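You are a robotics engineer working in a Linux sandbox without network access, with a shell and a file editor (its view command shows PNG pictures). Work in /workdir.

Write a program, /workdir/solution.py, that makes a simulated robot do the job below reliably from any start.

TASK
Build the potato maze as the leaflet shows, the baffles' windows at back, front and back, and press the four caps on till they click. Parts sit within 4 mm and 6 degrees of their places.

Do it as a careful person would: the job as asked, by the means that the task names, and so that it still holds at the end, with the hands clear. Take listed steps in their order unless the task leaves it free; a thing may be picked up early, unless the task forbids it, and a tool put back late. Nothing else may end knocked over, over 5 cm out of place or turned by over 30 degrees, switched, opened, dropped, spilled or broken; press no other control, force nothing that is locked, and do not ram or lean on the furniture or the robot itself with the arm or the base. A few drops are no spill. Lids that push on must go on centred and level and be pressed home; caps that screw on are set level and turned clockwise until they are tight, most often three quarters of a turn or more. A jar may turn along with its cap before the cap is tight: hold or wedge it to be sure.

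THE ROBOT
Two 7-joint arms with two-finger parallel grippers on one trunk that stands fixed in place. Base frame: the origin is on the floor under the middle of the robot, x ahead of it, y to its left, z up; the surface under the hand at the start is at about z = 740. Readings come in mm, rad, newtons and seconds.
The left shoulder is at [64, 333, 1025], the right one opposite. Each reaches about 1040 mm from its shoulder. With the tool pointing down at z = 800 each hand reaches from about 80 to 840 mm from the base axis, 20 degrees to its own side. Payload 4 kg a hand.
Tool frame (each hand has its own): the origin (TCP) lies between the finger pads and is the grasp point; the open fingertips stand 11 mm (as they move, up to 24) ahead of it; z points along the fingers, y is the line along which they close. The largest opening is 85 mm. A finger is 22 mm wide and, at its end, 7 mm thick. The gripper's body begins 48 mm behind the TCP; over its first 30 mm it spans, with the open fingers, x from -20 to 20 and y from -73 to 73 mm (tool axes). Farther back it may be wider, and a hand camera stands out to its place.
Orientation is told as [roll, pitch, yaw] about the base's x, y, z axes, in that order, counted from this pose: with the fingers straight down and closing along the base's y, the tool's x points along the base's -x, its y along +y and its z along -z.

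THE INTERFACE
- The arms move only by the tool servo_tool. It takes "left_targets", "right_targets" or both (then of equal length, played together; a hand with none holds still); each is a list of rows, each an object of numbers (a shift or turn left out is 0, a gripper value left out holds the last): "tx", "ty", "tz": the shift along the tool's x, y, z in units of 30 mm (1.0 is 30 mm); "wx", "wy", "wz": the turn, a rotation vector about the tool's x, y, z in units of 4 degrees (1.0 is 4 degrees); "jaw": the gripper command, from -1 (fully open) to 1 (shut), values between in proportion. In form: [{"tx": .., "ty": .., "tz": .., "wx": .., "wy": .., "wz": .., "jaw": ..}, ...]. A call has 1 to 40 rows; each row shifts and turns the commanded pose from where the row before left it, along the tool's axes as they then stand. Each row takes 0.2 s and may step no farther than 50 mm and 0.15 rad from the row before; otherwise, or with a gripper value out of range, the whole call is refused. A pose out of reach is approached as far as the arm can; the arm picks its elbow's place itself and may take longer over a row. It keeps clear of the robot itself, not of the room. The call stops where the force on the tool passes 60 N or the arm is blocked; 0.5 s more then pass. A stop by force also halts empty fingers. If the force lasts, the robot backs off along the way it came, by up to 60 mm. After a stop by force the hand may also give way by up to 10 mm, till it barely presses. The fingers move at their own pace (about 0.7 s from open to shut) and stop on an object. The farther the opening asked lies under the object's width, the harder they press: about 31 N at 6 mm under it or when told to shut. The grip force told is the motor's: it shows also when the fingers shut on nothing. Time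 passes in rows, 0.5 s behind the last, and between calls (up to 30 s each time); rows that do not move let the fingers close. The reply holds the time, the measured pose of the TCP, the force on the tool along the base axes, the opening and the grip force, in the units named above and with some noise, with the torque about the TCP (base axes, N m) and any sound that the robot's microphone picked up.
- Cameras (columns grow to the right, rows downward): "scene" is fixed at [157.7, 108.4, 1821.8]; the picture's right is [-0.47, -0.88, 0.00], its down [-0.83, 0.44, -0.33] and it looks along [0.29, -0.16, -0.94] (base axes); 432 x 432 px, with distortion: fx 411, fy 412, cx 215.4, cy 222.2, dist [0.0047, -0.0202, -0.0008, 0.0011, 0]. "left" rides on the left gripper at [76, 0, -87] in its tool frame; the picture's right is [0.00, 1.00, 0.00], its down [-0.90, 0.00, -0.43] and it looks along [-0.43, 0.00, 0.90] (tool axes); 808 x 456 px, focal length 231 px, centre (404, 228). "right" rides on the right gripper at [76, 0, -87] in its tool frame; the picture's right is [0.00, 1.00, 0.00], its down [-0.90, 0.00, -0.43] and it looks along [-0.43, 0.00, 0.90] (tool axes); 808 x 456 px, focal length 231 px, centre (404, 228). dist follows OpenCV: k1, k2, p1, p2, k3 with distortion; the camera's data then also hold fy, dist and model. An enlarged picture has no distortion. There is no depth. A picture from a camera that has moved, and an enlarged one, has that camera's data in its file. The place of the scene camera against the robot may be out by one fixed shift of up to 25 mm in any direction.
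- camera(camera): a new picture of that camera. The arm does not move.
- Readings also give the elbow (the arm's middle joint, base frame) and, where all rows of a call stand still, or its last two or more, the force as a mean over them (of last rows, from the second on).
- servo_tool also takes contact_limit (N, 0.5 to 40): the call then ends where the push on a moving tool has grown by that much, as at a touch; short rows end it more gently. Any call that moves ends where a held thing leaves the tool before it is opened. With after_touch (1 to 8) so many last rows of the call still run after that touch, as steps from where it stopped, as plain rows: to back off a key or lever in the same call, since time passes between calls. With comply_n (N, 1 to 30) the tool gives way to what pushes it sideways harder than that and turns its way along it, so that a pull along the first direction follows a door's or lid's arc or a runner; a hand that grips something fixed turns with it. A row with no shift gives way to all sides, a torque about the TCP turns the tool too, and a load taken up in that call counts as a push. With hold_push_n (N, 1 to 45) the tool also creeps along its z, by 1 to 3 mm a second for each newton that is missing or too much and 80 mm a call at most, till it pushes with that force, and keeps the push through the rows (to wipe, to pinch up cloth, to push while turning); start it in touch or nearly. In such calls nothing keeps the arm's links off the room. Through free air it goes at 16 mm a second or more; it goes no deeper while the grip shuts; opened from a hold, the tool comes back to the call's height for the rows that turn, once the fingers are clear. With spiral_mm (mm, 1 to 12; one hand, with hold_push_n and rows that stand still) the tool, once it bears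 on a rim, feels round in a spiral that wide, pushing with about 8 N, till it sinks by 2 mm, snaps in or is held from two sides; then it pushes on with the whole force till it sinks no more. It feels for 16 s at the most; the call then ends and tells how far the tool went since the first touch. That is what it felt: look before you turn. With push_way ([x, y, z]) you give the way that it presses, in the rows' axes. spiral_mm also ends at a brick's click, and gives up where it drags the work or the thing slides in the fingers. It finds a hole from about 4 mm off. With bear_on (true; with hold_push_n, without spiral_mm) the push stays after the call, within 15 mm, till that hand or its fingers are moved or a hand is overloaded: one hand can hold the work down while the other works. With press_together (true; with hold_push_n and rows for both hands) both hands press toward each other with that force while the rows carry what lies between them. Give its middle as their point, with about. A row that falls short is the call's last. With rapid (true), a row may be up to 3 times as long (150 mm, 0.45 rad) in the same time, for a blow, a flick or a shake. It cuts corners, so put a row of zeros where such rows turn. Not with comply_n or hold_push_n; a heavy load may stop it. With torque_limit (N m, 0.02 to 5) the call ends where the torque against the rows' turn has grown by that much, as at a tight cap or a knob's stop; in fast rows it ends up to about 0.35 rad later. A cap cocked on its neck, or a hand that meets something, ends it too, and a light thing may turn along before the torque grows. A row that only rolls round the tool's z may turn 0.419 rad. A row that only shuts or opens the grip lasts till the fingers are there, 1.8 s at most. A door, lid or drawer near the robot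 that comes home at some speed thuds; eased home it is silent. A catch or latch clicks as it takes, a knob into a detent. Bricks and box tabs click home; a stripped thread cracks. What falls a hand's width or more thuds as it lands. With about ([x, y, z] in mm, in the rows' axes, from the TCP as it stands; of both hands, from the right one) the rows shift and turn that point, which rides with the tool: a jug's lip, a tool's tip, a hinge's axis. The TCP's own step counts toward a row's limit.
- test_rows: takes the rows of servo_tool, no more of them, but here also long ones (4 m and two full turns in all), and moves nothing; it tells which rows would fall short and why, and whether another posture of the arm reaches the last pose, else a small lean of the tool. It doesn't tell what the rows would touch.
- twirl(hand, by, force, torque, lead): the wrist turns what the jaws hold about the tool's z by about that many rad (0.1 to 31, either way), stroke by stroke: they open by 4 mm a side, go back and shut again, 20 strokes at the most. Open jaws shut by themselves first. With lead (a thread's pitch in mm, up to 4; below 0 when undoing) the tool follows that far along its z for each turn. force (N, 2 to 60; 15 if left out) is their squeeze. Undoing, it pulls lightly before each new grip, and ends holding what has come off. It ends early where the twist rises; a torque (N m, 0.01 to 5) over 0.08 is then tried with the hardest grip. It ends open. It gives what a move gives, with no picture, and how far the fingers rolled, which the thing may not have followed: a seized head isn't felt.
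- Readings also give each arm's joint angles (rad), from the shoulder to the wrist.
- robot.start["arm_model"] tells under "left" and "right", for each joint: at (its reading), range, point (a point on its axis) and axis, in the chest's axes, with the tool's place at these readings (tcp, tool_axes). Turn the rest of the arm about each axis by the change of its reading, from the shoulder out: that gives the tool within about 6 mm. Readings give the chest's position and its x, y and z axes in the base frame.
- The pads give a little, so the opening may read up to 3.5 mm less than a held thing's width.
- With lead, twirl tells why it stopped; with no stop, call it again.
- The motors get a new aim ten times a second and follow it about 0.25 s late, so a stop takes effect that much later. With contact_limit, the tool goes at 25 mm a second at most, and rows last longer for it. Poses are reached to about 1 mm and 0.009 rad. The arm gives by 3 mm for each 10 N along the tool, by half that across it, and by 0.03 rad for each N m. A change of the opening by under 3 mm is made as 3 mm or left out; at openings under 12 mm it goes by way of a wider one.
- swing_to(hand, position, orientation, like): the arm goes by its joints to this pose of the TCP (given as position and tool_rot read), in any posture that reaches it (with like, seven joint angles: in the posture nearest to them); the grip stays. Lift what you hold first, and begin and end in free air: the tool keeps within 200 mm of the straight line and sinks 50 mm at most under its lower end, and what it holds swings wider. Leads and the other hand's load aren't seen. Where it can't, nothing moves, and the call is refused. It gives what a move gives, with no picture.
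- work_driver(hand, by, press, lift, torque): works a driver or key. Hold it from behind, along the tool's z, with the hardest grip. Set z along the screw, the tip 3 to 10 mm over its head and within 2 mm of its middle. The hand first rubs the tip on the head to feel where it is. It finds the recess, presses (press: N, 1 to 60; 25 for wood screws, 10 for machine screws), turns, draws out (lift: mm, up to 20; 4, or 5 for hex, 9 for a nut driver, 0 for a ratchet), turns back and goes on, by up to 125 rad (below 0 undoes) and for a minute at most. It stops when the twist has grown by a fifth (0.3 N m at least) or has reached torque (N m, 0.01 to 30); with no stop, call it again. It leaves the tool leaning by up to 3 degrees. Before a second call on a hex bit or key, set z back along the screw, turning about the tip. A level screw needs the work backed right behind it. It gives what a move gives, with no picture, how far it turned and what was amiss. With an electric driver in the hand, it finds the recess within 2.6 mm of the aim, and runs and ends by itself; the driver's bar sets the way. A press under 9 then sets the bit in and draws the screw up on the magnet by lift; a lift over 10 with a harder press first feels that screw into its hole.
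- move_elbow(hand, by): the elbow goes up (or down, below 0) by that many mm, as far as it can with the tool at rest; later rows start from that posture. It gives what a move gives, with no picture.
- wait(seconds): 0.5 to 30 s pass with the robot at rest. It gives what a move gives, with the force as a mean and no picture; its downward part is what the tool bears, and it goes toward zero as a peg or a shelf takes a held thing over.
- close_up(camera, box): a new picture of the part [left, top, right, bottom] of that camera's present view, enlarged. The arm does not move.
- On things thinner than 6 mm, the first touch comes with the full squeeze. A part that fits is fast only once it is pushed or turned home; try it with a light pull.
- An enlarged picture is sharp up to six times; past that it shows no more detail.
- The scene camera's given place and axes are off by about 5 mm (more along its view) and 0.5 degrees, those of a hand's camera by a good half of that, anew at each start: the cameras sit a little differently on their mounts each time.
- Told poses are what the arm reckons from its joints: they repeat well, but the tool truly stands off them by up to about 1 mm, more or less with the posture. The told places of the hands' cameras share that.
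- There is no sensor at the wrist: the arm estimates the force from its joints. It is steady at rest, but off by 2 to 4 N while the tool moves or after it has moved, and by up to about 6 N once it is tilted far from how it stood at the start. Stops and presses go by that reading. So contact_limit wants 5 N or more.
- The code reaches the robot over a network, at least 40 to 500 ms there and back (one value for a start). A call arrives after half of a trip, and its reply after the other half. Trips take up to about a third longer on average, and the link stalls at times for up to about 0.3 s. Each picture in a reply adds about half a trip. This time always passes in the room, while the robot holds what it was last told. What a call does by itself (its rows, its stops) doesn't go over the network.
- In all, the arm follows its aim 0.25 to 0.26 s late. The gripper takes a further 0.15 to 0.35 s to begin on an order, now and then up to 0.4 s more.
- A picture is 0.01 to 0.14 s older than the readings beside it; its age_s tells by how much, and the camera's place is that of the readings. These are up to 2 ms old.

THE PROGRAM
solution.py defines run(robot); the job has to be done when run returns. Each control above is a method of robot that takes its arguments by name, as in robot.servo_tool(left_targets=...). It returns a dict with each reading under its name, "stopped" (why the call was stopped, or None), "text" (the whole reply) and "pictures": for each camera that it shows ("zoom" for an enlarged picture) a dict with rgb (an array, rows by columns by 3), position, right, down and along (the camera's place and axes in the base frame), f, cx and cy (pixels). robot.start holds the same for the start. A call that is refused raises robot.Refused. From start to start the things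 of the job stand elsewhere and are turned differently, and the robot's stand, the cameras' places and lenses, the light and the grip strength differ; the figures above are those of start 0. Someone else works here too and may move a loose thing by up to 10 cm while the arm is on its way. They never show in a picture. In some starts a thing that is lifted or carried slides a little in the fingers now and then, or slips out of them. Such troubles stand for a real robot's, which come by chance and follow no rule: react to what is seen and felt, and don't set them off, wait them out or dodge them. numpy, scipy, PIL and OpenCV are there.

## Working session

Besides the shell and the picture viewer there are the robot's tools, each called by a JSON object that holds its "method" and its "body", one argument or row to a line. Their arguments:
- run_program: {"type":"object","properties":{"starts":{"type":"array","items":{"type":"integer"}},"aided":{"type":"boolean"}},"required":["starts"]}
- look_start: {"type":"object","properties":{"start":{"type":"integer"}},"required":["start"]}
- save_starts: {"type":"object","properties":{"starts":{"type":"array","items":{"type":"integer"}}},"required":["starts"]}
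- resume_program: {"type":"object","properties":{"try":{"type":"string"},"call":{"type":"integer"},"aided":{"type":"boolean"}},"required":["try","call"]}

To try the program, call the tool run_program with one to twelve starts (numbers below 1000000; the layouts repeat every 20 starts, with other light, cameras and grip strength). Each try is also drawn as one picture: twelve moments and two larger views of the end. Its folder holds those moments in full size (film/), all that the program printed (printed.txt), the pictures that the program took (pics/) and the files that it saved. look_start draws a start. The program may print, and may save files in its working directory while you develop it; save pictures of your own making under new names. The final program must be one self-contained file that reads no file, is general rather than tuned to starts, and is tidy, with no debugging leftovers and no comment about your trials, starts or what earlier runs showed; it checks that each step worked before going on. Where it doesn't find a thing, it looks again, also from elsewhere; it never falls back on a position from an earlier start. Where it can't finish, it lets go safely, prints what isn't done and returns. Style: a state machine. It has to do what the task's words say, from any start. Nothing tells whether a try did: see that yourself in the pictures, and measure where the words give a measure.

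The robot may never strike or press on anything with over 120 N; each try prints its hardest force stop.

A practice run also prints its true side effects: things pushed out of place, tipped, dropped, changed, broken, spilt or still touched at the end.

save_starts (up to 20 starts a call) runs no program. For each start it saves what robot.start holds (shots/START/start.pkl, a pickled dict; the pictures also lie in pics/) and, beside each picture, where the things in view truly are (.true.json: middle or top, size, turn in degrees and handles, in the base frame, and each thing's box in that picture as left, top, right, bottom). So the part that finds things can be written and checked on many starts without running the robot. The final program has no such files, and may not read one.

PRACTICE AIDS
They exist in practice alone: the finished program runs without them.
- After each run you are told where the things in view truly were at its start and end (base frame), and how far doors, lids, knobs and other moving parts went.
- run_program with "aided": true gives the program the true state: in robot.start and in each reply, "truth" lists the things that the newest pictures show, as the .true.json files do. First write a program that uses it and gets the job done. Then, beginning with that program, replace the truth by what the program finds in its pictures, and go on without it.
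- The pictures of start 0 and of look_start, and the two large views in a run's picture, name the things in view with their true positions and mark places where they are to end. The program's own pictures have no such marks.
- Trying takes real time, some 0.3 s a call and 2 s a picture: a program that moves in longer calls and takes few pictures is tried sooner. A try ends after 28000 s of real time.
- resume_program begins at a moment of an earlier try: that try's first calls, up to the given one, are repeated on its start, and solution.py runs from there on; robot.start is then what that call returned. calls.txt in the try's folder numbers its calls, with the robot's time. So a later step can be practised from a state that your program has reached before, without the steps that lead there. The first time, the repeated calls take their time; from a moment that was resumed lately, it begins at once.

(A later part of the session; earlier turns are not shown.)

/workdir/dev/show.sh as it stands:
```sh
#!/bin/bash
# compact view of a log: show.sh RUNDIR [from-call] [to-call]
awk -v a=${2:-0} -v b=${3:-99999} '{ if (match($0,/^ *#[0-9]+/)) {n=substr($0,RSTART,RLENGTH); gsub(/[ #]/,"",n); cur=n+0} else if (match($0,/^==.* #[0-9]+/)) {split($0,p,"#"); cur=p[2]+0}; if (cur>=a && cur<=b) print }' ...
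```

```bash
cd /workdir && echo 103; awk '/^== retrieve/{p=1} p' runs/030_start103/log.txt | grep -E '^ +#|^==' | head -16 | sed -E 's/ +/ /g; s/F\[[^]]*\]//' | cut -c1-150; echo 102;  grep -E '^ +#(9[5-9]|10[0-9]|11[0-3]) ' runs/030_start102/log.txt | sed -E 's/ +/ /g; s/F\[[^]]*\]//' | cut -c1-130; echo 100; dev/show.sh 030_start100 296 319 | grep -v 'fit post'; echo 104; dev/show.sh 030_start104 506 514
```

```text
103
== retrieve potato #73 t168 real227
 #74 t181 r 9r p[ 461.5 -157.8 917.4]  w56.3 q[ 0.39 0.7 0.14 1.35 -0.21 1.49 -0.79] ey-232 
 #75 t186 r 5r {'contact_limit': 9} p[ 462. -157.3 815. ]  w56.3 q[ 0.38 0.84 0.13 1.45 -0.23 1.25 -0.75] ey-218 
 #77 t188 r 2r {'contact_limit': 9} p[ 457. -164.9 773.3]  w56.3 q[ 0.38 0.89 0.13 1.5 -0.23 1.15 -0.72] ey-215 
 #78 t190 r 1r p[ 457.1 -165.1 774.4]  w35.5 q[ 0.38 0.89 0.13 1.5 -0.23 1.15 -0.73] ey-214 
 #79 t192 r 5r p[ 459.5 -160.8 794.9]  w35.5 q[ 0.39 0.86 0.13 1.49 -0.23 1.19 -0.74] ey-215 
 #80 t195 r 12r p[ 459. -160.9 946.8]  w35.5 q[ 0.39 0.65 0.15 1.33 -0.19 1.54 -0.81] ey-237 
== align potato #80 t195 real245
 #81 t202 r 25r p[ 503. -198. 946.4]  w35.5 q[-0.85 1. -1.54 2.53 2.41 0.93 -1.7 ] ey-603 
 #82 t205 r 7r p[ 509.6 -188.3 946.2]  w35.5 q[-0.99 1.34 -1.53 2.52 2.69 0.8 -1.44] ey-679 stopped in row 5 (right hand): the arm was blocked (upper 
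== recover potato #82 t205 real253
== align potato #82 t205 real253
 #83 t207 r move_elbow p[ 509.6 -188.3 946.1] q[-0.98 1.12 -1.32 2.52 3.02 0.7 -1.85] ey-648 
 #84 t208 r 2r p[ 557.3 -196.3 945.9]  w35.5 q[-0.99 1.19 -1.36 2.37 2.91 0.56 -1.69] ey-659 
== recover potato #84 t208 real255
== align potato #84 t208 real255
102
 #95 t229 r 5r p[347.6 -55.6 795.8]  w36.4 q[ 0.92 0.79 -0.49 2.17 1.41 1.04 0.12] ey-99 
 #96 t232 r 12r p[346.8 -55.4 947.5]  w36.4 q[ 0.79 0.42 -0.64 2.05 1.03 1.17 0.64] ey-216 
 #97 t239 r 28r p[368.3 66.5 946.4]  w36.4 q[ 1.69 0.49 0.51 2.4 -0.8 -0.67 0.06] ey-130 
 #100 t240 r 2r p[420.1 59.9 943.8]  w36.4 q[ 1.49 0.51 0.48 2.37 -0.58 -0.66 -0.02] ey-124 
 #101 t245 r 5r {'contact_limit': 9} p[420.8 59.1 844.7]  w36.4 q[ 1.37 0.83 0.34 2.39 -0.48 -0.95 -0.28] ey-24 
 #103 t246 r 1r {'contact_limit': 8} p[420.6 59.7 836.3]  w36.4 q[ 1.37 0.86 0.33 2.38 -0.48 -0.98 -0.29] ey-17 
 #104 t249 r 10r {'contact_limit': 7} p[420.6 59.8 822.2]  w36.4 q[ 1.36 0.92 0.32 2.38 -0.48 -1.02 -0.33] ey-3 stopped in row 10 
 #105 t250 r 1r p[420.1 60.2 822.4]  w36.4 q[ 1.36 0.91 0.32 2.38 -0.48 -1.01 -0.32] ey-6 
 #106 t251 r 1r p[420.2 60.1 822.4]  w50.0 q[ 1.36 0.91 0.32 2.38 -0.48 -1.01 -0.32] ey-5 
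 #107 t253 r 10r p[419.6 59.9 918.2]  w50.0 q[ 1.43 0.58 0.41 2.38 -0.55 -0.74 -0.09] ey-99 
 #108 t254 r 1r p[419.7 59.8 917.7]  w50.0 q[ 1.43 0.59 0.41 2.38 -0.55 -0.74 -0.09] ey-98 
 #110 t264 r 18r p[ 333.3 -539.2 962.6]  w50.0 q[ 1.4 -0.78 1.42 2. -2.35 -1.33 2.92] ey-618 stopped in row 18 (right hand): the a
 #111 t267 l 13r p[408.5 258.9 999.6]  w85.2 q[ 1.14 0.27 1.18 1.86 -0.27 1.18 -1.26] ey226 
 #113 t273 l 23r p[463.4 329.1 917.7]  w22.4 q[ 0.34 0.39 0.46 1.86 -0.21 0.94 1.46] ey281 
100
 #296 t594 l 5r p[319.8 -82.5 945.2] F[-1.6 0.5 0.9] w16.0 
 #297 t596 l 3r p[319.8 -82.5 945.6] F[-1.6 0.5 0.9] w16.0 
 #298 t597 l 1r p[319.8 -82.5 945.5] F[-1.7 0.6 0.9] w3.8 
DEV dropped window wall descent
== recover window wall #298 t597
 #299 t599 l 6r p[319.8 -82.3 981.5] F[-0.3 -1.4 0.1] w3.8 
== align window wall #299 t599
 #300 t600 l 1r p[288. -65.7 981.6] F[ 0.5 -0.3 -1.2] w3.8 
 fit base [301] s1.5 -> 0.89 d[ 0.03 0.16 -0.02][0. 0. 0.] TRUTH d[-1.4 0.7 -0. ] dyaw -0.4 tilt 0 
 fit window wall [302] s0.5 -> 0.58 d[ 0.05 -0.36 -1.29][ 0.08 0.02 -0.01] TRUTH d[-0.1 -5.7 30.3] dyaw 0.4 tilt 24 
 fit window wall [302] s0.5 -> 0.61 d[-0.08 -0.4 0.9 ][0.06 0.07 0.03] TRUTH d[-0.2 -5.6 25.5] dyaw 0.5 tilt 24 
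 fit window wall [302] s0.5 -> 0.68 d[ 0.03 -0.36 -3.11][ 0.01 -0.02 0.03] TRUTH d[-0.1 -5.7 14.5] dyaw 0.5 tilt 24 
 fit window wall [302] s0.5 -> 0.67 d[-0.12 -0.36 3.45][0. 0.03 0.03] TRUTH d[-0.2 -5.5 14. ] dyaw 0.5 tilt 24 
 fit window wall [302] s4.0 -> 0.58 d[-2.52 -0.16 -1.03][ 0.07 0.06 -0.22] TRUTH d[-0.7 -3.2 30.5] dyaw 0.2 tilt 24 
== insert window wall #302 t600
 #303 t602 l 1r p[288.7 -65.9 998.9] F[-0.6 0.5 0.1] w3.8 
 #304 t603 l 1r p[319.4 -82.6 999.4] F[ 1. -1.1 -0.5] w3.8 
 #305 t605 l 1r cl9 p[319.8 -82.5 963.6] F[-0.8 0.1 0. ] w3.8 
 fit window wall [306] s0.5 -> 0.66 d[ 0.03 -0.4 -0.82][ 0.02 0.03 -0.02] TRUTH d[ 0.5 -6.4 13.6] dyaw 0.6 tilt 23 
 fit window wall [306] s4.0 -> 0.70 d[-0.27 -0.37 -2.88][ 0. 0.77 -0.03] TRUTH d[ 0.4 -5.8 11.6] dyaw 0.5 tilt 23 
 fit base [306] s0.5 -> 0.76 d[-0.37 0.07 0.01][0. 0. 0.04] TRUTH d[-1. 0.7 -0. ] dyaw -0.3 tilt 0 
 #307 t606 l 1r cl8 p[321.5 -83.2 961.9] F[ 0.7 -0.4 2.3] w3.8 stopped in row 1 (left hand): the force on the tool changed 
!! SETBACK the left hand did not get where it should: stopped in row 1 (left hand): the force on the tool changed by as much as was asked; the command
== recover window wall #307 t606
 #308 t608 l 6r p[320. -81.6 999.4] F[-1.6 -0.6 -1.3] w3.8 
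== align window wall #308 t608
 #309 t609 l 1r p[289.2 -66.2 999.6] F[ 0.7 -0.7 0.7] w3.8 
 fit base [310] s1.5 -> 0.90 d[-0.31 -0.29 0.03][0. 0. 0.01] TRUTH d[-1.2 1.1 0. ] dyaw -0.3 tilt 0 
 fit window wall [311] s0.5 -> 0.75 d[ 0.15 0.51 -4.91][ 0.03 -0.05 0.03] TRUTH d[ 0.4 -5.4 9.7] dyaw 0.5 tilt 25 
 fit window wall [311] s4.0 -> 0.75 d[-1.9 0.52 -4.89][ 0.01 -3.75 0.05] TRUTH d[ 0.2 -5. 9.8] dyaw 0.6 tilt 25 
== insert window wall #311 t609
 #312 t611 l 1r p[ 288.9 -66.1 1003.8] F[-0.3 0.1 -0.3] w3.8 
 #313 t612 l 1r p[ 320.2 -82.2 1004.1] F[-0.4 0.5 0.1] w3.8 
 #314 t614 l 1r cl9 p[320. -81.8 969.1] F[-0.5 -0.3 -1.5] w3.8 
 fit window wall [315] s0.5 -> 0.70 d[-0.05 -0.49 0.58][-0.01 -0.04 -0.02] TRUTH d[ 0.5 -5. 9.8] dyaw 0.5 tilt 25 
 fit window wall [315] s4.0 -> 0.82 d[ 2. -0.47 -9.56][-0.05 -1.5 -0.07] TRUTH d[ 1.3 -7.6 -0.3] dyaw 0.5 tilt 25 
 fit base [315] s0.5 -> 0.83 d[-0.07 0.43 0. ][0. 0. 0.08] TRUTH d[-1. 0.7 0. ] dyaw -0.3 tilt 0 
 #316 t615 l 1r cl8 p[319.7 -81.3 969.4] F[ 0.6 0.1 -0.8] w3.8 
 #317 t618 l 26r cl7 p[320.5 -81.1 945. ] F[-1.1 -0.2 0.6] w3.8 stopped in row 10 (left hand): the force on the tool changed 
 #318 t620 l 25r cl10 p[320.6 -81.3 944.4] F[-0.3 -0.6 0.5] w3.8 stopped in row 4 (left hand): the force on the tool changed 
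 #319 t621 l 6r p[320.4 -81. 969.7] F[-0.1 -0.7 -0.4] w3.8 
!! SETBACK the window wall has not gone into its seat
== recover window wall #319 t621
104
 #506 t1026 r 1r cl9 p[641.9 32.7 914.6] F[1.6 0.4 0.7] w30.4 
 fit base [507] s0.8 -> 0.99 d[ 0.61 -0.08 0. ][ 0. 0. -0.03] TRUTH d[1.1 0.7 0. ] dyaw -0.2 tilt 0 
 fit cap 3 [507] s1.5 -> 0.99 d[ 0.01 -0.04 -0.03][ 0. 0. -0.] TRUTH d[ 15. -98.9 -0.5] dyaw 0.0 tilt 0 
== approach cap 4 #507 t1026
 plan right lean 0 twist -7 spare 373
 #508 t1028 r 1r p[641.9 32.9 918.5] F[ 2. 0.8 -0.3] w30.4 
 #509 t1032 r 14r p[ 416.3 -290.9 918.2] F[ 1.2 2. -1.3] w36.4 
 fit cap 4 [510] s1.5 -> 0.95 d[ 0.5 0.17 -0.04][0. 0. 0.] TRUTH d[-215.5 -461.4 -116.5] dyaw 0.0 tilt 0 
== take cap 4 #510 t1032
 plan right lean 0 twist -7 spare 373
 #511 t1034 r 1r p[ 416.8 -290.4 918.3] F[ 1.5 2.2 -1.9] w36.4 
 #512 t1039 r 6r cl9 p[ 417.5 -290.6 794.5] F[1.2 0.9 2.4] w36.4 
 fit cap 4 [513] s1.5 -> 0.12 d[ 0.22 -0.18 -0. ][0. 0. 0.] TRUTH d[-215.3 -461.5 -116.5] dyaw 0.0 tilt 0 
!! SETBACK the cap 4 has gone from under the hand
== recover cap 4 #513 t1039
 #514 t1042 r 11r p[ 417.8 -290.5 918.6] F[-0.2 0.9 -2. ] w36.4 
```

```bash
cd /workdir && wc -l src/*.py && cat src/g_build.py
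```

```text
   32 src/a_head.py
   75 src/b_geom.py
  237 src/c_shapes.py
  298 src/d_vision.py
  192 src/e_hand.py
  207 src/f_bench.py
  556 src/g_build.py
 1597 total


# ---------------------------------------------------------------- the job

class Grip:
    """How a kind of part is held: the heights above its foot of the pads' contact and of the fingertips,
    its width, the openings for taking it and for letting it go, and where along it the fingers may lie."""

    def __init__(self, contact, lowest, width, opening, release, spots=(0.0,)):
        self.contact, self.lowest, self.width, self.opening, self.release = contact, lowest, width, opening, release
        self.spots = spots

    def tools(self, yaws, lean):
        """The tool's possible poses in the part's frame."""
        overlap = (self.contact - self.lowest - 11 * np.sin(lean)) / np.cos(lean)
        return [tool_pose([x, 0, self.contact], yaw, lean).moved(z=overlap - finger_reach(self.width))
                for x in self.spots for yaw in yaws]

    def makeshifts(self, yaws, lean):
        """The same for a part that is hard to get at, each with how much less of the part it holds."""
        rises, spots = ((0, 10, 18), (*self.spots[::3], -25, 25)) if self.width < 5 else ((0, 3), self.spots)
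        return [(tool_pose([x, 0, self.contact + rise], yaw, lean).moved(z=overlap - finger_reach(self.width)),
                 rise + 2 * (12 - overlap) + abs(x) / 2)
                for rise in rises for overlap in (3, 6, 9, 12) for x in spots for yaw in yaws]


SHORT_GRIP, LONG_GRIP = Grip(70, 55, 4, 22, 14), Grip(69, 54, 4, 22, 14, spots=np.arange(-7.5, 8, 2.5))
GRIPS = {POT: Grip(34, 24, 53, 72, 68), POTATO: Grip(25, 16, 37, 56, 50), BAFFLE: Grip(83, 68, 4, 22, 14),
         POST: Grip(80, 64, 20, 38, 30), LID: Grip(17, 7, 23, 42, 38), CAP: Grip(11, 3.5, 20, 36, 30),
         WINDOW_WALL: SHORT_GRIP, SHORT_WALL: SHORT_GRIP, LONG_WALL: LONG_GRIP, PANE: LONG_GRIP}


FEELERS = 1.2 * np.array([(0, 0, 0), (0, 1, 0), (0, -1, 0), (1, 0, 0), (-1, 0, 0)])


class Step:
    """One part, its seat in the maze's frame, how deep it is led into it, and the posts that lead it."""

    def __init__(self, part, place, yaw, depth, guides=()):
        self.part, self.seat, self.depth, self.guides = part, Frame(place, np.radians(yaw)), depth, guides
        self.grip, self.home, self.astray = GRIPS[part.shape], (part.holder, part.offset), False


def leaflet(bench):
    """The steps in the leaflet's order. A baffle's own x points to its window."""
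    window, *baffles, short, pane, long = bench.panels
    posts, post_top = bench.posts, POST_HEIGHT - SOCKET_DEPTH
    return [Step(bench.pot, [RECESS_X, 0, -RECESS_DEPTH], 0, RECESS_DEPTH),
            Step(bench.potato, [RECESS_X, 0, SOIL_HEIGHT - RECESS_DEPTH], 0, POT_HEIGHT - SOIL_HEIGHT),
            *(Step(baffle, [x, 0, -SLOT_DEPTH], yaw, SLOT_DEPTH) for baffle, x, yaw in zip(baffles, SLOTS, (90, -90, 90))),
            *(Step(post, [x, y, -SOCKET_DEPTH], 0, SOCKET_DEPTH) for post, (x, y) in zip(posts, CORNERS)),
            Step(window, [105, 0, 0], 90, post_top, posts[1:3]),
            Step(short, [-105, 0, 0], 90, post_top, posts[::3]),
            Step(long, [0, 50, 0], 0, post_top, posts[:2]),
            Step(pane, [0, -50, 0], 0, post_top, posts[2:]),
            Step(bench.lid, [0, 0, post_top], 0, PIN_HEIGHT, posts),
            *(Step(cap, [x, y, post_top + LID_THICKNESS + 1], 0, PIN_HEIGHT - LID_THICKNESS - 1, [post])
              for cap, post, (x, y) in zip(bench.caps, posts, CORNERS))]


def turns(symmetry):
    return np.linspace(0, 2 * np.pi, symmetry or 24, endpoint=False)


def window_points(side):
    return np.array([(side * x, y, z) for x in range(7, 38, 3) for y in (-2.1, 2.1) for z in (85, 81)], float)


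class Builder:
    """A state machine: each state is a method that returns the next state."""

    def __init__(self, robot):
        self.link = Link(robot)
        self.bench = Bench(self.link)
        self.steps, self.unpressed = leaflet(self.bench), []
        self.hand, self.setbacks, self.clicks = self.bench.hands[0], 0, 0
        self.grasp, self.taken_at, self.looks = None, None, []

    def run(self):
        state = self.survey
        while state:
            try:
                state = state()
            except Setback as setback:
                print(f"Setback: {setback}.")
                self.setbacks += 1
                state = None if state == self.give_up else self.recover if self.setbacks < 9 else self.give_up
        undone = [f"fit {step.part.name}" for step in self.steps] + [f"press {cap.name}" for cap in self.unpressed]
        print(f"Not done: {', '.join(undone)}." if undone else "The potato maze is built.")

    # ---- helpers

    @property
    def step(self):
        return self.steps[0]

    def holding(self):
        return bool(self.steps) and self.step.part.holder is self.hand and self.hand.width > 0.85 * self.step.grip.width - 1

    def seated(self):
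        part, seat = self.step.part, self.seat()
        turned_round = part.shape is BAFFLE and abs(wrap(part.pose.yaw - seat.yaw)) > 1
        return part.holder is self.bench.base and flat_distance(part.pose.place, seat.place) < 3 and not turned_round

    def check_hold(self):
        if not self.holding():
            raise Setback(f"the {self.step.part.name} is not in the fingers")

    def rise(self):
        height = self.bench.safe_height(self.hand) - self.hand.aim.place[2]
        if height > 0:
            self.hand.go(self.hand.aim.raised(min(height, 22)), self.hand.aim.raised(height), speed=(50, 150))

    def strain(self, hand, tools, opening, lift):
        """How awkward each tool pose is: for the arm's reach, for the wrist and for the room around the fingers."""
        skin = gripper_skin(opening)
        skins = np.array([np.vstack([tool.at(skin), tool.raised(22).at(skin)]) for tool in tools])
        room = self.bench.clearance(skins, self.step.part, self.step.astray)
        cost = 0.5 * np.maximum(0, 15 - room) + 6 * np.maximum(0, 6 - room) + 200 * (room < 0.5)
        for k, tool in enumerate(tools):
            spare, bend, twist = hand.spare_reach(tool.raised(lift)), hand.spare_bend(tool.raised(lift)), abs(hand.twist(tool))
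            cost[k] += 3 * max(0, 35 - spare) + 1000 * max(0, 8 - spare) + 0.8 * max(0, 50 - bend)
            cramp = max(0, 275 - np.linalg.norm(hand.arm(tool)))
            cost[k] += 2 * cramp + 1000 * max(0, cramp - 25)
            cost[k] += 2 * twist ** 2 + 1000 * (twist > WIDEST_TWIST - 1.2 * tool.lean)
            cost[k] += 0.5 * max(0, -hand.outward * tool.place[1] - 250)
        return cost

    def best_seating(self, hand, grasp, seat):
        """The least awkward of the tool poses that put the part into the seat, and its strain."""
        shape = self.step.part.shape
        tools = [seat.moved(yaw=yaw) @ grasp for yaw in turns(1 if shape is BAFFLE else shape.symmetry)]
        cost = self.strain(hand, tools, self.step.grip.release, FREE_AIR - seat.place[2])
        inward = self.bench.base.pose.place - seat.place
        cost += [-0.05 * inward @ turn(tool.yaw)[:, 0] for tool in tools]
        return tools[np.argmin(cost)], cost.min()

    def plan_grasp(self, hands):
        """Chooses the hand, and the tool's pose in the part's frame, that suit both taking and seating it."""
        part, grip, options = self.step.part, self.step.grip, []
        start, seat = part.pose.upright(), self.bench.base.pose @ self.step.seat
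        for hand in hands:
            for lean in np.radians([0, 12, 22, 32, 40]):
                grasps = grip.tools(turns(part.shape.symmetry * (2 if part.shape is LID else 1)), lean)
                costs = self.strain(hand, [start @ grasp for grasp in grasps], grip.opening, FREE_AIR - start.place[2])
                for k in np.argsort(costs)[:14 if part.shape.symmetry else 1]:
                    cost = costs[k] + self.best_seating(hand, grasps[k], seat)[1]
                    options.append((cost + 130 * lean + flat_distance(hand.shoulder, start.place) / 15, hand, grasps[k]))
        _, self.hand, self.grasp = min(options, key=lambda option: option[0])

    def plan_retrieval(self):
        """Chooses the hand and the grasp for a part that lies anyhow. Seating it may need a tool that leans far."""
        part, grip, options = self.step.part, self.step.grip, [(np.inf, None, None)]
        yaws, seat = turns(part.shape.symmetry * (2 if part.shape is LID else 1)), self.bench.base.pose @ self.step.seat
        for lean in np.radians(np.arange(-36, 79, 6)):
            grasps = [(grasp, loss) for grasp, loss in grip.makeshifts(yaws, lean)
                      if (part.pose @ grasp).axes[2, 2] < -0.55
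                      and (part.shape.symmetry or abs((part.pose @ grasp).axes[2, 1]) < 0.3)]
            for hand in self.bench.hands if grasps else ():
                tools = [part.pose @ grasp for grasp, _ in grasps]
                costs = self.strain(hand, tools, grip.opening, FREE_AIR - part.corners[:, 2].min())
                costs += [loss + 40 * tool.lean ** 2 for (_, loss), tool in zip(grasps, tools)]
                for k in np.argsort(costs)[:4]:
                    cost = costs[k] + self.best_seating(hand, grasps[k][0], seat)[1] + 60 * lean ** 2
                    options.append((cost + flat_distance(hand.shoulder, part.middle) / 15, hand, grasps[k][0]))
        cost, hand, self.grasp = min(options, key=lambda option: option[0])
        if cost > 450:
            raise Setback(f"there is no way to take hold of the {part.name} as it lies")
        self.hand = hand

    def sight(self, part, picture):
        """Refines the pose of a part in its holder, where a panel may lean either way."""
        leanings = [part.pose.upright().nudged([0, 0, 0, lean, 0, 0]) for lean in (-0.08, 0.08) if part.shape in RACK_ORDER]
        return self.bench.confirm(part, [picture], self.play(part), self.least_fit(part), leanings)

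    def locate_part(self, picture):
        part = self.step.part
        lead = part.holder or part
        return self.bench.recognise(lead, picture, lead.pose.place, 130) and (part is lead or self.sight(part, picture))

    def check_sprout(self, picture):
        part = self.step.part
        if part.shape is POTATO:
            if colour_match(picture.colours(part.pose.at(lattice(*box(6, 6, 47, 51), 1.5))), SPROUT).max() < 0.55:
                raise Setback("the potato's sprout is not on top")

    @staticmethod
    def play(part):
        return IN_SOCKET if part.shape is POST else IN_SLOT if part.shape in RACK_ORDER else STANDING

    @staticmethod
    def least_fit(part):
        return 0.2 if part.shape is PANE else FAIR_FIT

    def beside(self, tool):
        """The tool's pose above the part, within reach and, for a panel, so far aside that a face shows."""
        part = self.step.part
        aside = turn(part.pose.yaw)[:, 1] * (60 + 15 * self.setbacks) * (part.shape in RACK_ORDER)
        views = [self.hand.within_reach(tool.shifted(side * aside)) for side in (-1, 1)]
        return max(views, key=lambda view: min(45.0, abs(part.pose.local(view.at(CAMERA_PLACE))[1])))

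    def window_side(self, baffle, picture):
        """1 if the baffle's window is where its pose says, -1 if at its other end."""
        if abs(baffle.pose.local(picture.camera.place)[1]) < 20:
            raise Setback(f"{baffle.name} is seen edge-on")
        light = []
        for side in (1, -1):
            points = baffle.pose.at(window_points(side))
            points = points[picture.visible(points, self.bench.things)]
            if len(points) < 6:
                raise Setback(f"the window of {baffle.name} is hidden")
            light.append(picture.colours(points).mean())
        if abs(light[0] - light[1]) < 0.2:
            raise Setback(f"the window of {baffle.name} cannot be made out")
        return np.sign(light[0] - light[1])

    def measure_hold(self, lifted=True):
        """Finds how the part lies in the fingers, which hold it true across but let it slide along the pads."""
        hand, part, grip = self.hand, self.step.part, self.step.grip
        picture, before = hand.look(part.corners), part.pose
        swivel = 0.02 if part.shape is LID else 0.004
        pivot = Frame(before.at([0, 0, grip.contact]), hand.pose.yaw)
        along, down = (0.5 + 4 * np.sin(hand.pose.lean), 3.0) if lifted else (self.play(part)[0], 0.3)
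        overlap = part.corners[:, 2].max() - hand.pose.at([0, 0, finger_reach(grip.width)])[2]
        slides = [before.raised(-slide) for slide in (7, 14, 21, 28) if lifted and slide < overlap - 10]
        support = self.bench.fit(part, [picture], np.array([along, 0.5, down, 0.004, 0.006, swivel]), pivot, slides)
        if support < GOOD_FIT and lifted:
            near, part.pose = part.pose, before
            if self.bench.fit(part, [picture], np.array([4.0, 0.5, 8.0, 0.004, 0.07, 3 * swivel]), pivot) < support + 0.1:
                part.pose = near
        return picture

    def close_on_part(self):
        hand, part = self.hand, self.step.part
        hand.jaws(0)
        if abs(hand.width - self.step.grip.width) > 2 + self.step.grip.width / 15:
            raise Setback(f"the fingers have not closed on the {part.name}")
        part.holder, part.offset = hand, Frame(hand.pose.local(part.pose.place) * [1, 0, 1], self.grasp.axes.T)
        self.taken_at = hand.pose

    def put_back(self):
        """Sets down what the fingers hold where they took it. It may hang lower than is known."""
        hand = self.hand
        if flat_distance(hand.pose.place, self.taken_at.place) > 8:
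            hand.travel(self.taken_at.raised(60), self.bench.safe_height(hand) + 30)
        hand.move([self.taken_at.raised(-5)], 15, contact_limit=6)
        hand.jaws(self.step.grip.opening)
        self.step.part.pass_to(None)

    def leads(self, lost_at, likely):
        """The places where a lost part may be: the likely ones beneath, what shows from high up, the other likely ones."""
        shape = MARKED[self.step.part.shape]
        yield from (pose.at(shape.middle) for pose in likely if flat_distance(pose.place, lost_at) < 50)
        for radius in (130, 260):
            self.hand = self.bench.nearer_hand(lost_at)
            pictures = self.bench.circle(self.hand, lost_at, radius + 30, TABLE + 380, np.array([1.5, -1.5]) - self.setbacks % 3 / 4)
            yield from (stray.middle for stray in hunt(shape, pictures, lost_at, radius, self.bench.things, 3))
        yield from (pose.at(shape.middle) for pose in likely)

    def lies_at(self, pose):
        """Whether the part is as good as at the pose."""
        part = self.step.part
        gap, tilt = (6, 0.26) if part.shape is POTATO else (3, 0.14)
        askew = part.shape.symmetry and abs(wrap(part.pose.yaw - pose.yaw, 2 * np.pi / part.shape.symmetry)) > 0.1
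        return np.linalg.norm(part.pose.place - pose.place) < gap and part.pose.axes[2, 2] > np.cos(tilt) and not askew

    def top_points(self, things):
        return np.vstack([thing.pose.at(rectangle(0, 0, *(0.9 * (thing.shape.high - thing.shape.low)[:2]),
                                                  thing.shape.high[2] + 0.1, 6.0)[:, :3]) for thing in things])

    def seat(self):
        """The part's seat, moved to where the tops of its posts really are."""
        base, step = self.bench.base, self.step
        if not step.guides:
            return base.pose @ step.seat
        height = step.seat.place[2] + step.depth + SOCKET_DEPTH
        tops = np.array([complex(*post.offset.at([0, 0, height])[:2]) for post in step.guides])
        places = np.array([complex(*CORNERS[self.bench.posts.index(post)]) for post in step.guides])
        yaw = np.angle(np.vdot(places - places.mean(), tops - tops.mean()))
        shift = tops.mean() - places.mean()
        return base.pose @ Frame(step.seat.place + [shift.real, shift.imag, 0], step.seat.yaw + yaw)

    # ---- states

    def survey(self):
        bench = self.bench
        large = [bench.base, bench.rack, bench.lid]
        for hand in bench.hands if not bench.things else ():
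            picture = Picture(self.link.readings["pictures"][hand.side], hand)
            bench.review(picture, [thing for thing in large if thing.offset is None])
        for thing in large:
            if thing.offset is None:
                bench.find(thing)
        return self.calibrate

    def calibrate(self):
        bench = self.bench
        for hand, things in zip(bench.hands, ((bench.base, bench.rack), (bench.lid, bench.base))):
            if hand not in bench.calibrated:
                self.hand = hand
                bench.calibrate(hand, things[self.setbacks % 2])
        return self.take_stock

    def take_stock(self):
        bench = self.bench
        while missing := [thing for thing in bench.kit if thing.offset is None]:
            bench.review(bench.find(missing[0], near=bench.lid), missing[1:])
        lid_side = np.sign(bench.stand.pose.local(bench.lid.pose.place)[1])
        bench.tray.offset = bench.stand.pose.moved(y=26.5 * lid_side, z=-STAND_HEIGHT)
        return self.choose

    def choose(self):
        self.setbacks, self.clicks = 0, self.link.clicks
        return self.approach if self.steps else self.press if self.unpressed else self.clear_away

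    def approach(self):
        bench, part = self.bench, self.step.part
        self.plan_grasp(bench.hands)
        hand = self.hand
        bench.take_turn(hand)
        above = part.pose.upright() @ self.grasp
        above = above.raised(bench.safe_height(hand) - above.place[2])
        hand.travel(self.beside(above), bench.safe_height(hand), self.step.grip.opening)
        picture, before = hand.look(np.vstack([(part.holder or part).corners, part.corners]), margin=25), part.pose
        self.looks = [picture]
        if not self.locate_part(picture):
            raise Setback(f"the {part.name} is not where it was")
        if part.shape is BAFFLE and self.window_side(part, picture) < 0:
            part.pose = part.pose.moved(yaw=np.pi)
        if flat_distance(before.place, part.pose.place) > 12:
            bench.review(hand.look(), bench.kit)
            return self.approach
        return self.take

    def take(self):
        hand, part, grip = self.hand, self.step.part, self.step.grip
        self.plan_grasp([hand])
        hover = part.shape.high[2] - grip.lowest + 10
        hand.travel((part.pose.upright() @ self.grasp).raised(hover), self.bench.safe_height(hand))
        picture = hand.look(part.corners, margin=15)
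        if not self.bench.confirm(part, [picture], self.play(part), self.least_fit(part)):
            raise Setback(f"the {part.name} has gone from under the hand")
        self.bench.confirm(part, [*self.looks, picture], self.play(part), self.least_fit(part))
        self.check_sprout(picture)
        tool = part.pose.upright() @ self.grasp
        top = part.shape.high * UP
        hand.go(tool.raised(hover - 6).shifted(part.pose.at(top) - part.pose.upright().at(top)), tool, contact_limit=9)
        self.step.home = part.holder, part.offset
        self.close_on_part()
        self.measure_hold(lifted=False)
        self.rise()
        self.check_hold()
        return self.align

    def align(self):
        bench, hand, step = self.bench, self.hand, self.step
        tool, _ = self.best_seating(hand, step.part.offset.inverse(), self.seat())
        if step.guides:
            points = self.top_points(step.guides)
        else:
            points = bench.base.pose.at(BASE.edges[::4, :3]) + 0.1 * UP
        before = bench.base.pose
        picture = bench.view(hand, tool.raised(bench.safe_height(hand) - tool.place[2]), points)
        self.check_hold()
        if not bench.recognise(bench.base, picture, before.place, 130):
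            bench.find(bench.base, hand)
            raise Setback("the maze was not where it had been")
        if np.linalg.norm(bench.base.pose.at(BASE.corners) - before.at(BASE.corners), axis=1).max() > 15:
            return self.align
        for post in step.guides:
            bench.confirm(post, [picture], IN_SOCKET)
        self.measure_hold()
        return self.insert

    def insert(self):
        bench, hand, step = self.bench, self.hand, self.step
        tool, _ = self.best_seating(hand, step.part.offset.inverse(), self.seat())
        hand.travel(tool.raised(step.depth + 12), bench.safe_height(hand))
        self.check_hold()
        picture = self.measure_hold()
        before = bench.base.offset
        support = bench.fit(bench.base, [picture], STANDING / 3)
        if support < GOOD_FIT or step.guides:
            bench.base.offset = before
        if 0 < support < POOR_FIT:
            raise Setback("the maze is no longer under the hand")
        tool, _ = self.best_seating(hand, step.part.offset.inverse(), self.seat())
        for shift in FEELERS:
            aim = tool.shifted(self.seat().axes @ shift)
            hand.go(aim.raised(step.depth + 3), contact_limit=8)
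            aim = aim.shifted(0.7 * (hand.aim.place - hand.pose.place) * [1, 1, 0])
            hand.move([aim.raised(max(step.depth - 5, 4)), aim.raised(3), aim.raised(-4)], (8, 25, 10), contact_limit=7)
            if 2.5 < hand.pose.place[2] - tool.place[2] < step.depth - 6:
                hand.move([aim.raised(-5)], 15, contact_limit=10)
            self.check_hold()
            height = hand.pose.place[2] - tool.place[2]
            if height < min(step.depth / 2, 40):
                return self.let_go
            hand.move([aim.raised(step.depth + 3)], 40)
            if not step.depth - 6 < height < step.depth + 3:
                break
        raise Setback(f"the {step.part.name} has not gone into its seat")

    def let_go(self):
        bench, hand, step = self.bench, self.hand, self.step
        part, seat = step.part, self.seat()
        if flat_distance(hand.pose.place, hand.aim.place) > 0.5:
            hand.move([hand.aim.shifted((hand.pose.place - hand.aim.place) * [1, 1, 0])], 20)
        hand.jaws(step.grip.release)
        part.pass_to(bench.base)
        part.pose = Frame(seat.place, seat.yaw + (part.pose.yaw - seat.yaw) * (part.shape.symmetry == 0))
        self.rise()
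        return self.inspect

    def inspect(self):
        bench, hand, part = self.bench, self.hand, self.step.part
        if part.shape is BAFFLE:
            hand.travel(self.beside(hand.aim), bench.safe_height(hand))
            picture = hand.look(part.corners, margin=30)
        else:
            picture = bench.view(hand, hand.aim, self.top_points([part]))
        bench.confirm(bench.base, [picture], STANDING / 2, GOOD_FIT)
        if not bench.confirm(part, [picture], self.play(part), 0.7 * self.least_fit(part)):
            raise Setback(f"the {part.name} is not to be seen in its seat")
        if part.shape is BAFFLE and self.window_side(part, picture) < 0:
            part.pose = part.pose.moved(yaw=np.pi)
        if not self.seated():
            raise Setback(f"the {part.name} does not sit as it should")
        self.check_sprout(picture)
        for baffle in bench.things if part.shape in (SHORT_WALL, LONG_WALL) else ():
            if baffle.shape is BAFFLE:
                self.sight(baffle, picture)
        if part.shape is CAP and self.link.clicks == self.clicks:
            self.unpressed.append(part)
        self.steps.pop(0)
        return self.choose

    def press(self):
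        bench, cap = self.bench, self.unpressed[0]
        self.hand = hand = bench.nearer_hand(cap.pose.place)
        bench.take_turn(hand)
        bearing = heading(cap.pose.place - hand.shoulder)
        yaw = bearing + np.clip(wrap(heading(bench.base.pose.place - cap.pose.place) - bearing), -2.0, 2.0)
        hand.jaws(0)
        picture = bench.view(hand, tool_pose([*cap.pose.place[:2], bench.safe_height(hand) + 20], yaw), self.top_points([cap]))
        if not bench.confirm(cap, [picture], STANDING):
            bench.find(bench.base, hand)
            raise Setback(f"{cap.name} is not where it was put")
        tool, clicks = tool_pose(cap.pose.at([0, 0, CAP_HEIGHT + finger_reach(0)]), yaw), self.link.clicks
        hand.travel(tool.raised(6), bench.safe_height(hand))
        idle = hand.reading("contact_force")
        for depth in range(3, 64, 3):
            stopped = hand.servo([{"tz": (9 if depth == 3 else 3) / 60}] * 2 + [{"tz": 0.0}] * 2)
            if stopped or self.link.clicks > clicks or np.linalg.norm(hand.reading("contact_force") - idle) > 48:
                break
        hand.aim = tool.raised(-depth)
        hand.move([tool.raised(6)], 40)
        self.rise()
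        self.unpressed.pop(0)
        if self.link.clicks == clicks:
            self.unpressed.append(cap)
            raise Setback(f"{cap.name} has not clicked")
        return self.choose

    def clear_away(self):
        for hand in self.bench.hands:
            self.bench.park(hand)

    def recover(self):
        bench, hand = self.bench, self.hand
        if self.holding():
            self.rise()
            return self.align
        part = self.step.part if self.steps else None
        if part and part.holder is hand:
            self.step.astray = True
            if hand.width > 1.5:
                self.put_back()
            part.pass_to(None)
        if part and hand.reading("gripper_force") > 5:
            hand.jaws(max(self.step.grip.opening, min(85.0, hand.width + 10)))
        self.rise()
        if len(bench.calibrated) < 2 or len(bench.things) < len(bench.kit) or not bench.tray.offset:
            return self.survey
        if not part:
            return self.press if self.unpressed else self.clear_away
        if self.step.astray or self.setbacks > 1:
            return self.seek
        if self.seated():
            return self.inspect
        bench.find(part.holder or part)
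        return self.approach

    def seek(self):
        bench, step = self.bench, self.step
        part, shape, (holder, offset) = step.part, MARKED[step.part.shape], step.home
        step.astray, lost_at = True, np.r_[part.middle[:2], TABLE + 20]
        bench.kit = [thing for thing in bench.kit if thing is not part]
        self.hand = bench.nearer_hand(lost_at)
        bench.review(bench.circle(self.hand, lost_at, 600, TABLE + 260, [1.4 - self.setbacks % 3])[0], bench.kit)
        seat, home = self.seat(), holder.pose @ offset if holder else offset
        likely = [pose.moved(yaw=yaw) for pose in (seat, home) for yaw in turns(1 + (part.shape is BAFFLE))]
        visited, sightings = [], []
        for spot in self.leads(lost_at, likely):
            if all(flat_distance(spot, other) > 15 for other in visited):
                visited.append(spot)
                self.hand = bench.nearer_hand(spot)
                radius, height = np.linalg.norm(shape.high - shape.middle) + 25, max(TABLE + 190, spot[2] + 130)
                pictures = bench.circle(self.hand, spot, radius, height, (1.7, 0.0, -1.7))
                sightings.append((*bench.pinpoint(shape, pictures, spot, likely), pictures))
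                if sightings[-1][0] > GOOD_FIT:
                    break
        merit, pose, self.looks = max(sightings, key=lambda sighting: sighting[0])
        if merit < FAIR_FIT:
            raise Setback(f"the {part.name} is nowhere to be seen")
        part.holder, part.offset = None, pose
        bench.kit.append(part)
        if self.lies_at(seat) and (part.shape is not BAFFLE or abs(wrap(pose.yaw - seat.yaw)) < 1):
            part.pass_to(bench.base)
            return self.inspect
        if self.lies_at(home):
            part.pass_to(holder)
            return self.approach
        return self.retrieve

    def retrieve(self):
        bench, part = self.bench, self.step.part
        self.plan_retrieval()
        hand, tool = self.hand, part.pose @ self.grasp
        way_out = np.cross(np.cross(tool.axes[:, 1], UP), tool.axes[:, 1])
        way_out *= (part.corners[:, 2].max() - tool.place[2] + 35) / way_out[2]
        bench.take_turn(hand)
        hand.travel(tool.shifted(way_out), bench.safe_height(hand), self.step.grip.opening)
        stray, picture = Thing(part.name, MARKED[part.shape], part.pose), hand.look(part.corners, margin=15)
        others = [thing for thing in bench.things if thing is not part]
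        if fit_anyhow(stray, [picture], others, [0.3]) < self.least_fit(part):
            raise Setback(f"the {part.name} has gone from under the hand")
        fit_anyhow(stray, [*self.looks, picture], others, [0.7])
        part.pose = stray.pose
        hand.go(part.pose @ self.grasp, contact_limit=9)
        self.close_on_part()
        hand.go(hand.aim.shifted(way_out / 2), speed=50)
        self.rise()
        self.check_hold()
        return self.align

    def give_up(self):
        if self.steps and self.step.part.holder is self.hand and self.hand.width > 1.5:
            self.rise()
            self.put_back()
        self.rise()
        return self.clear_away()


def run(robot):
    Builder(robot).run()
```

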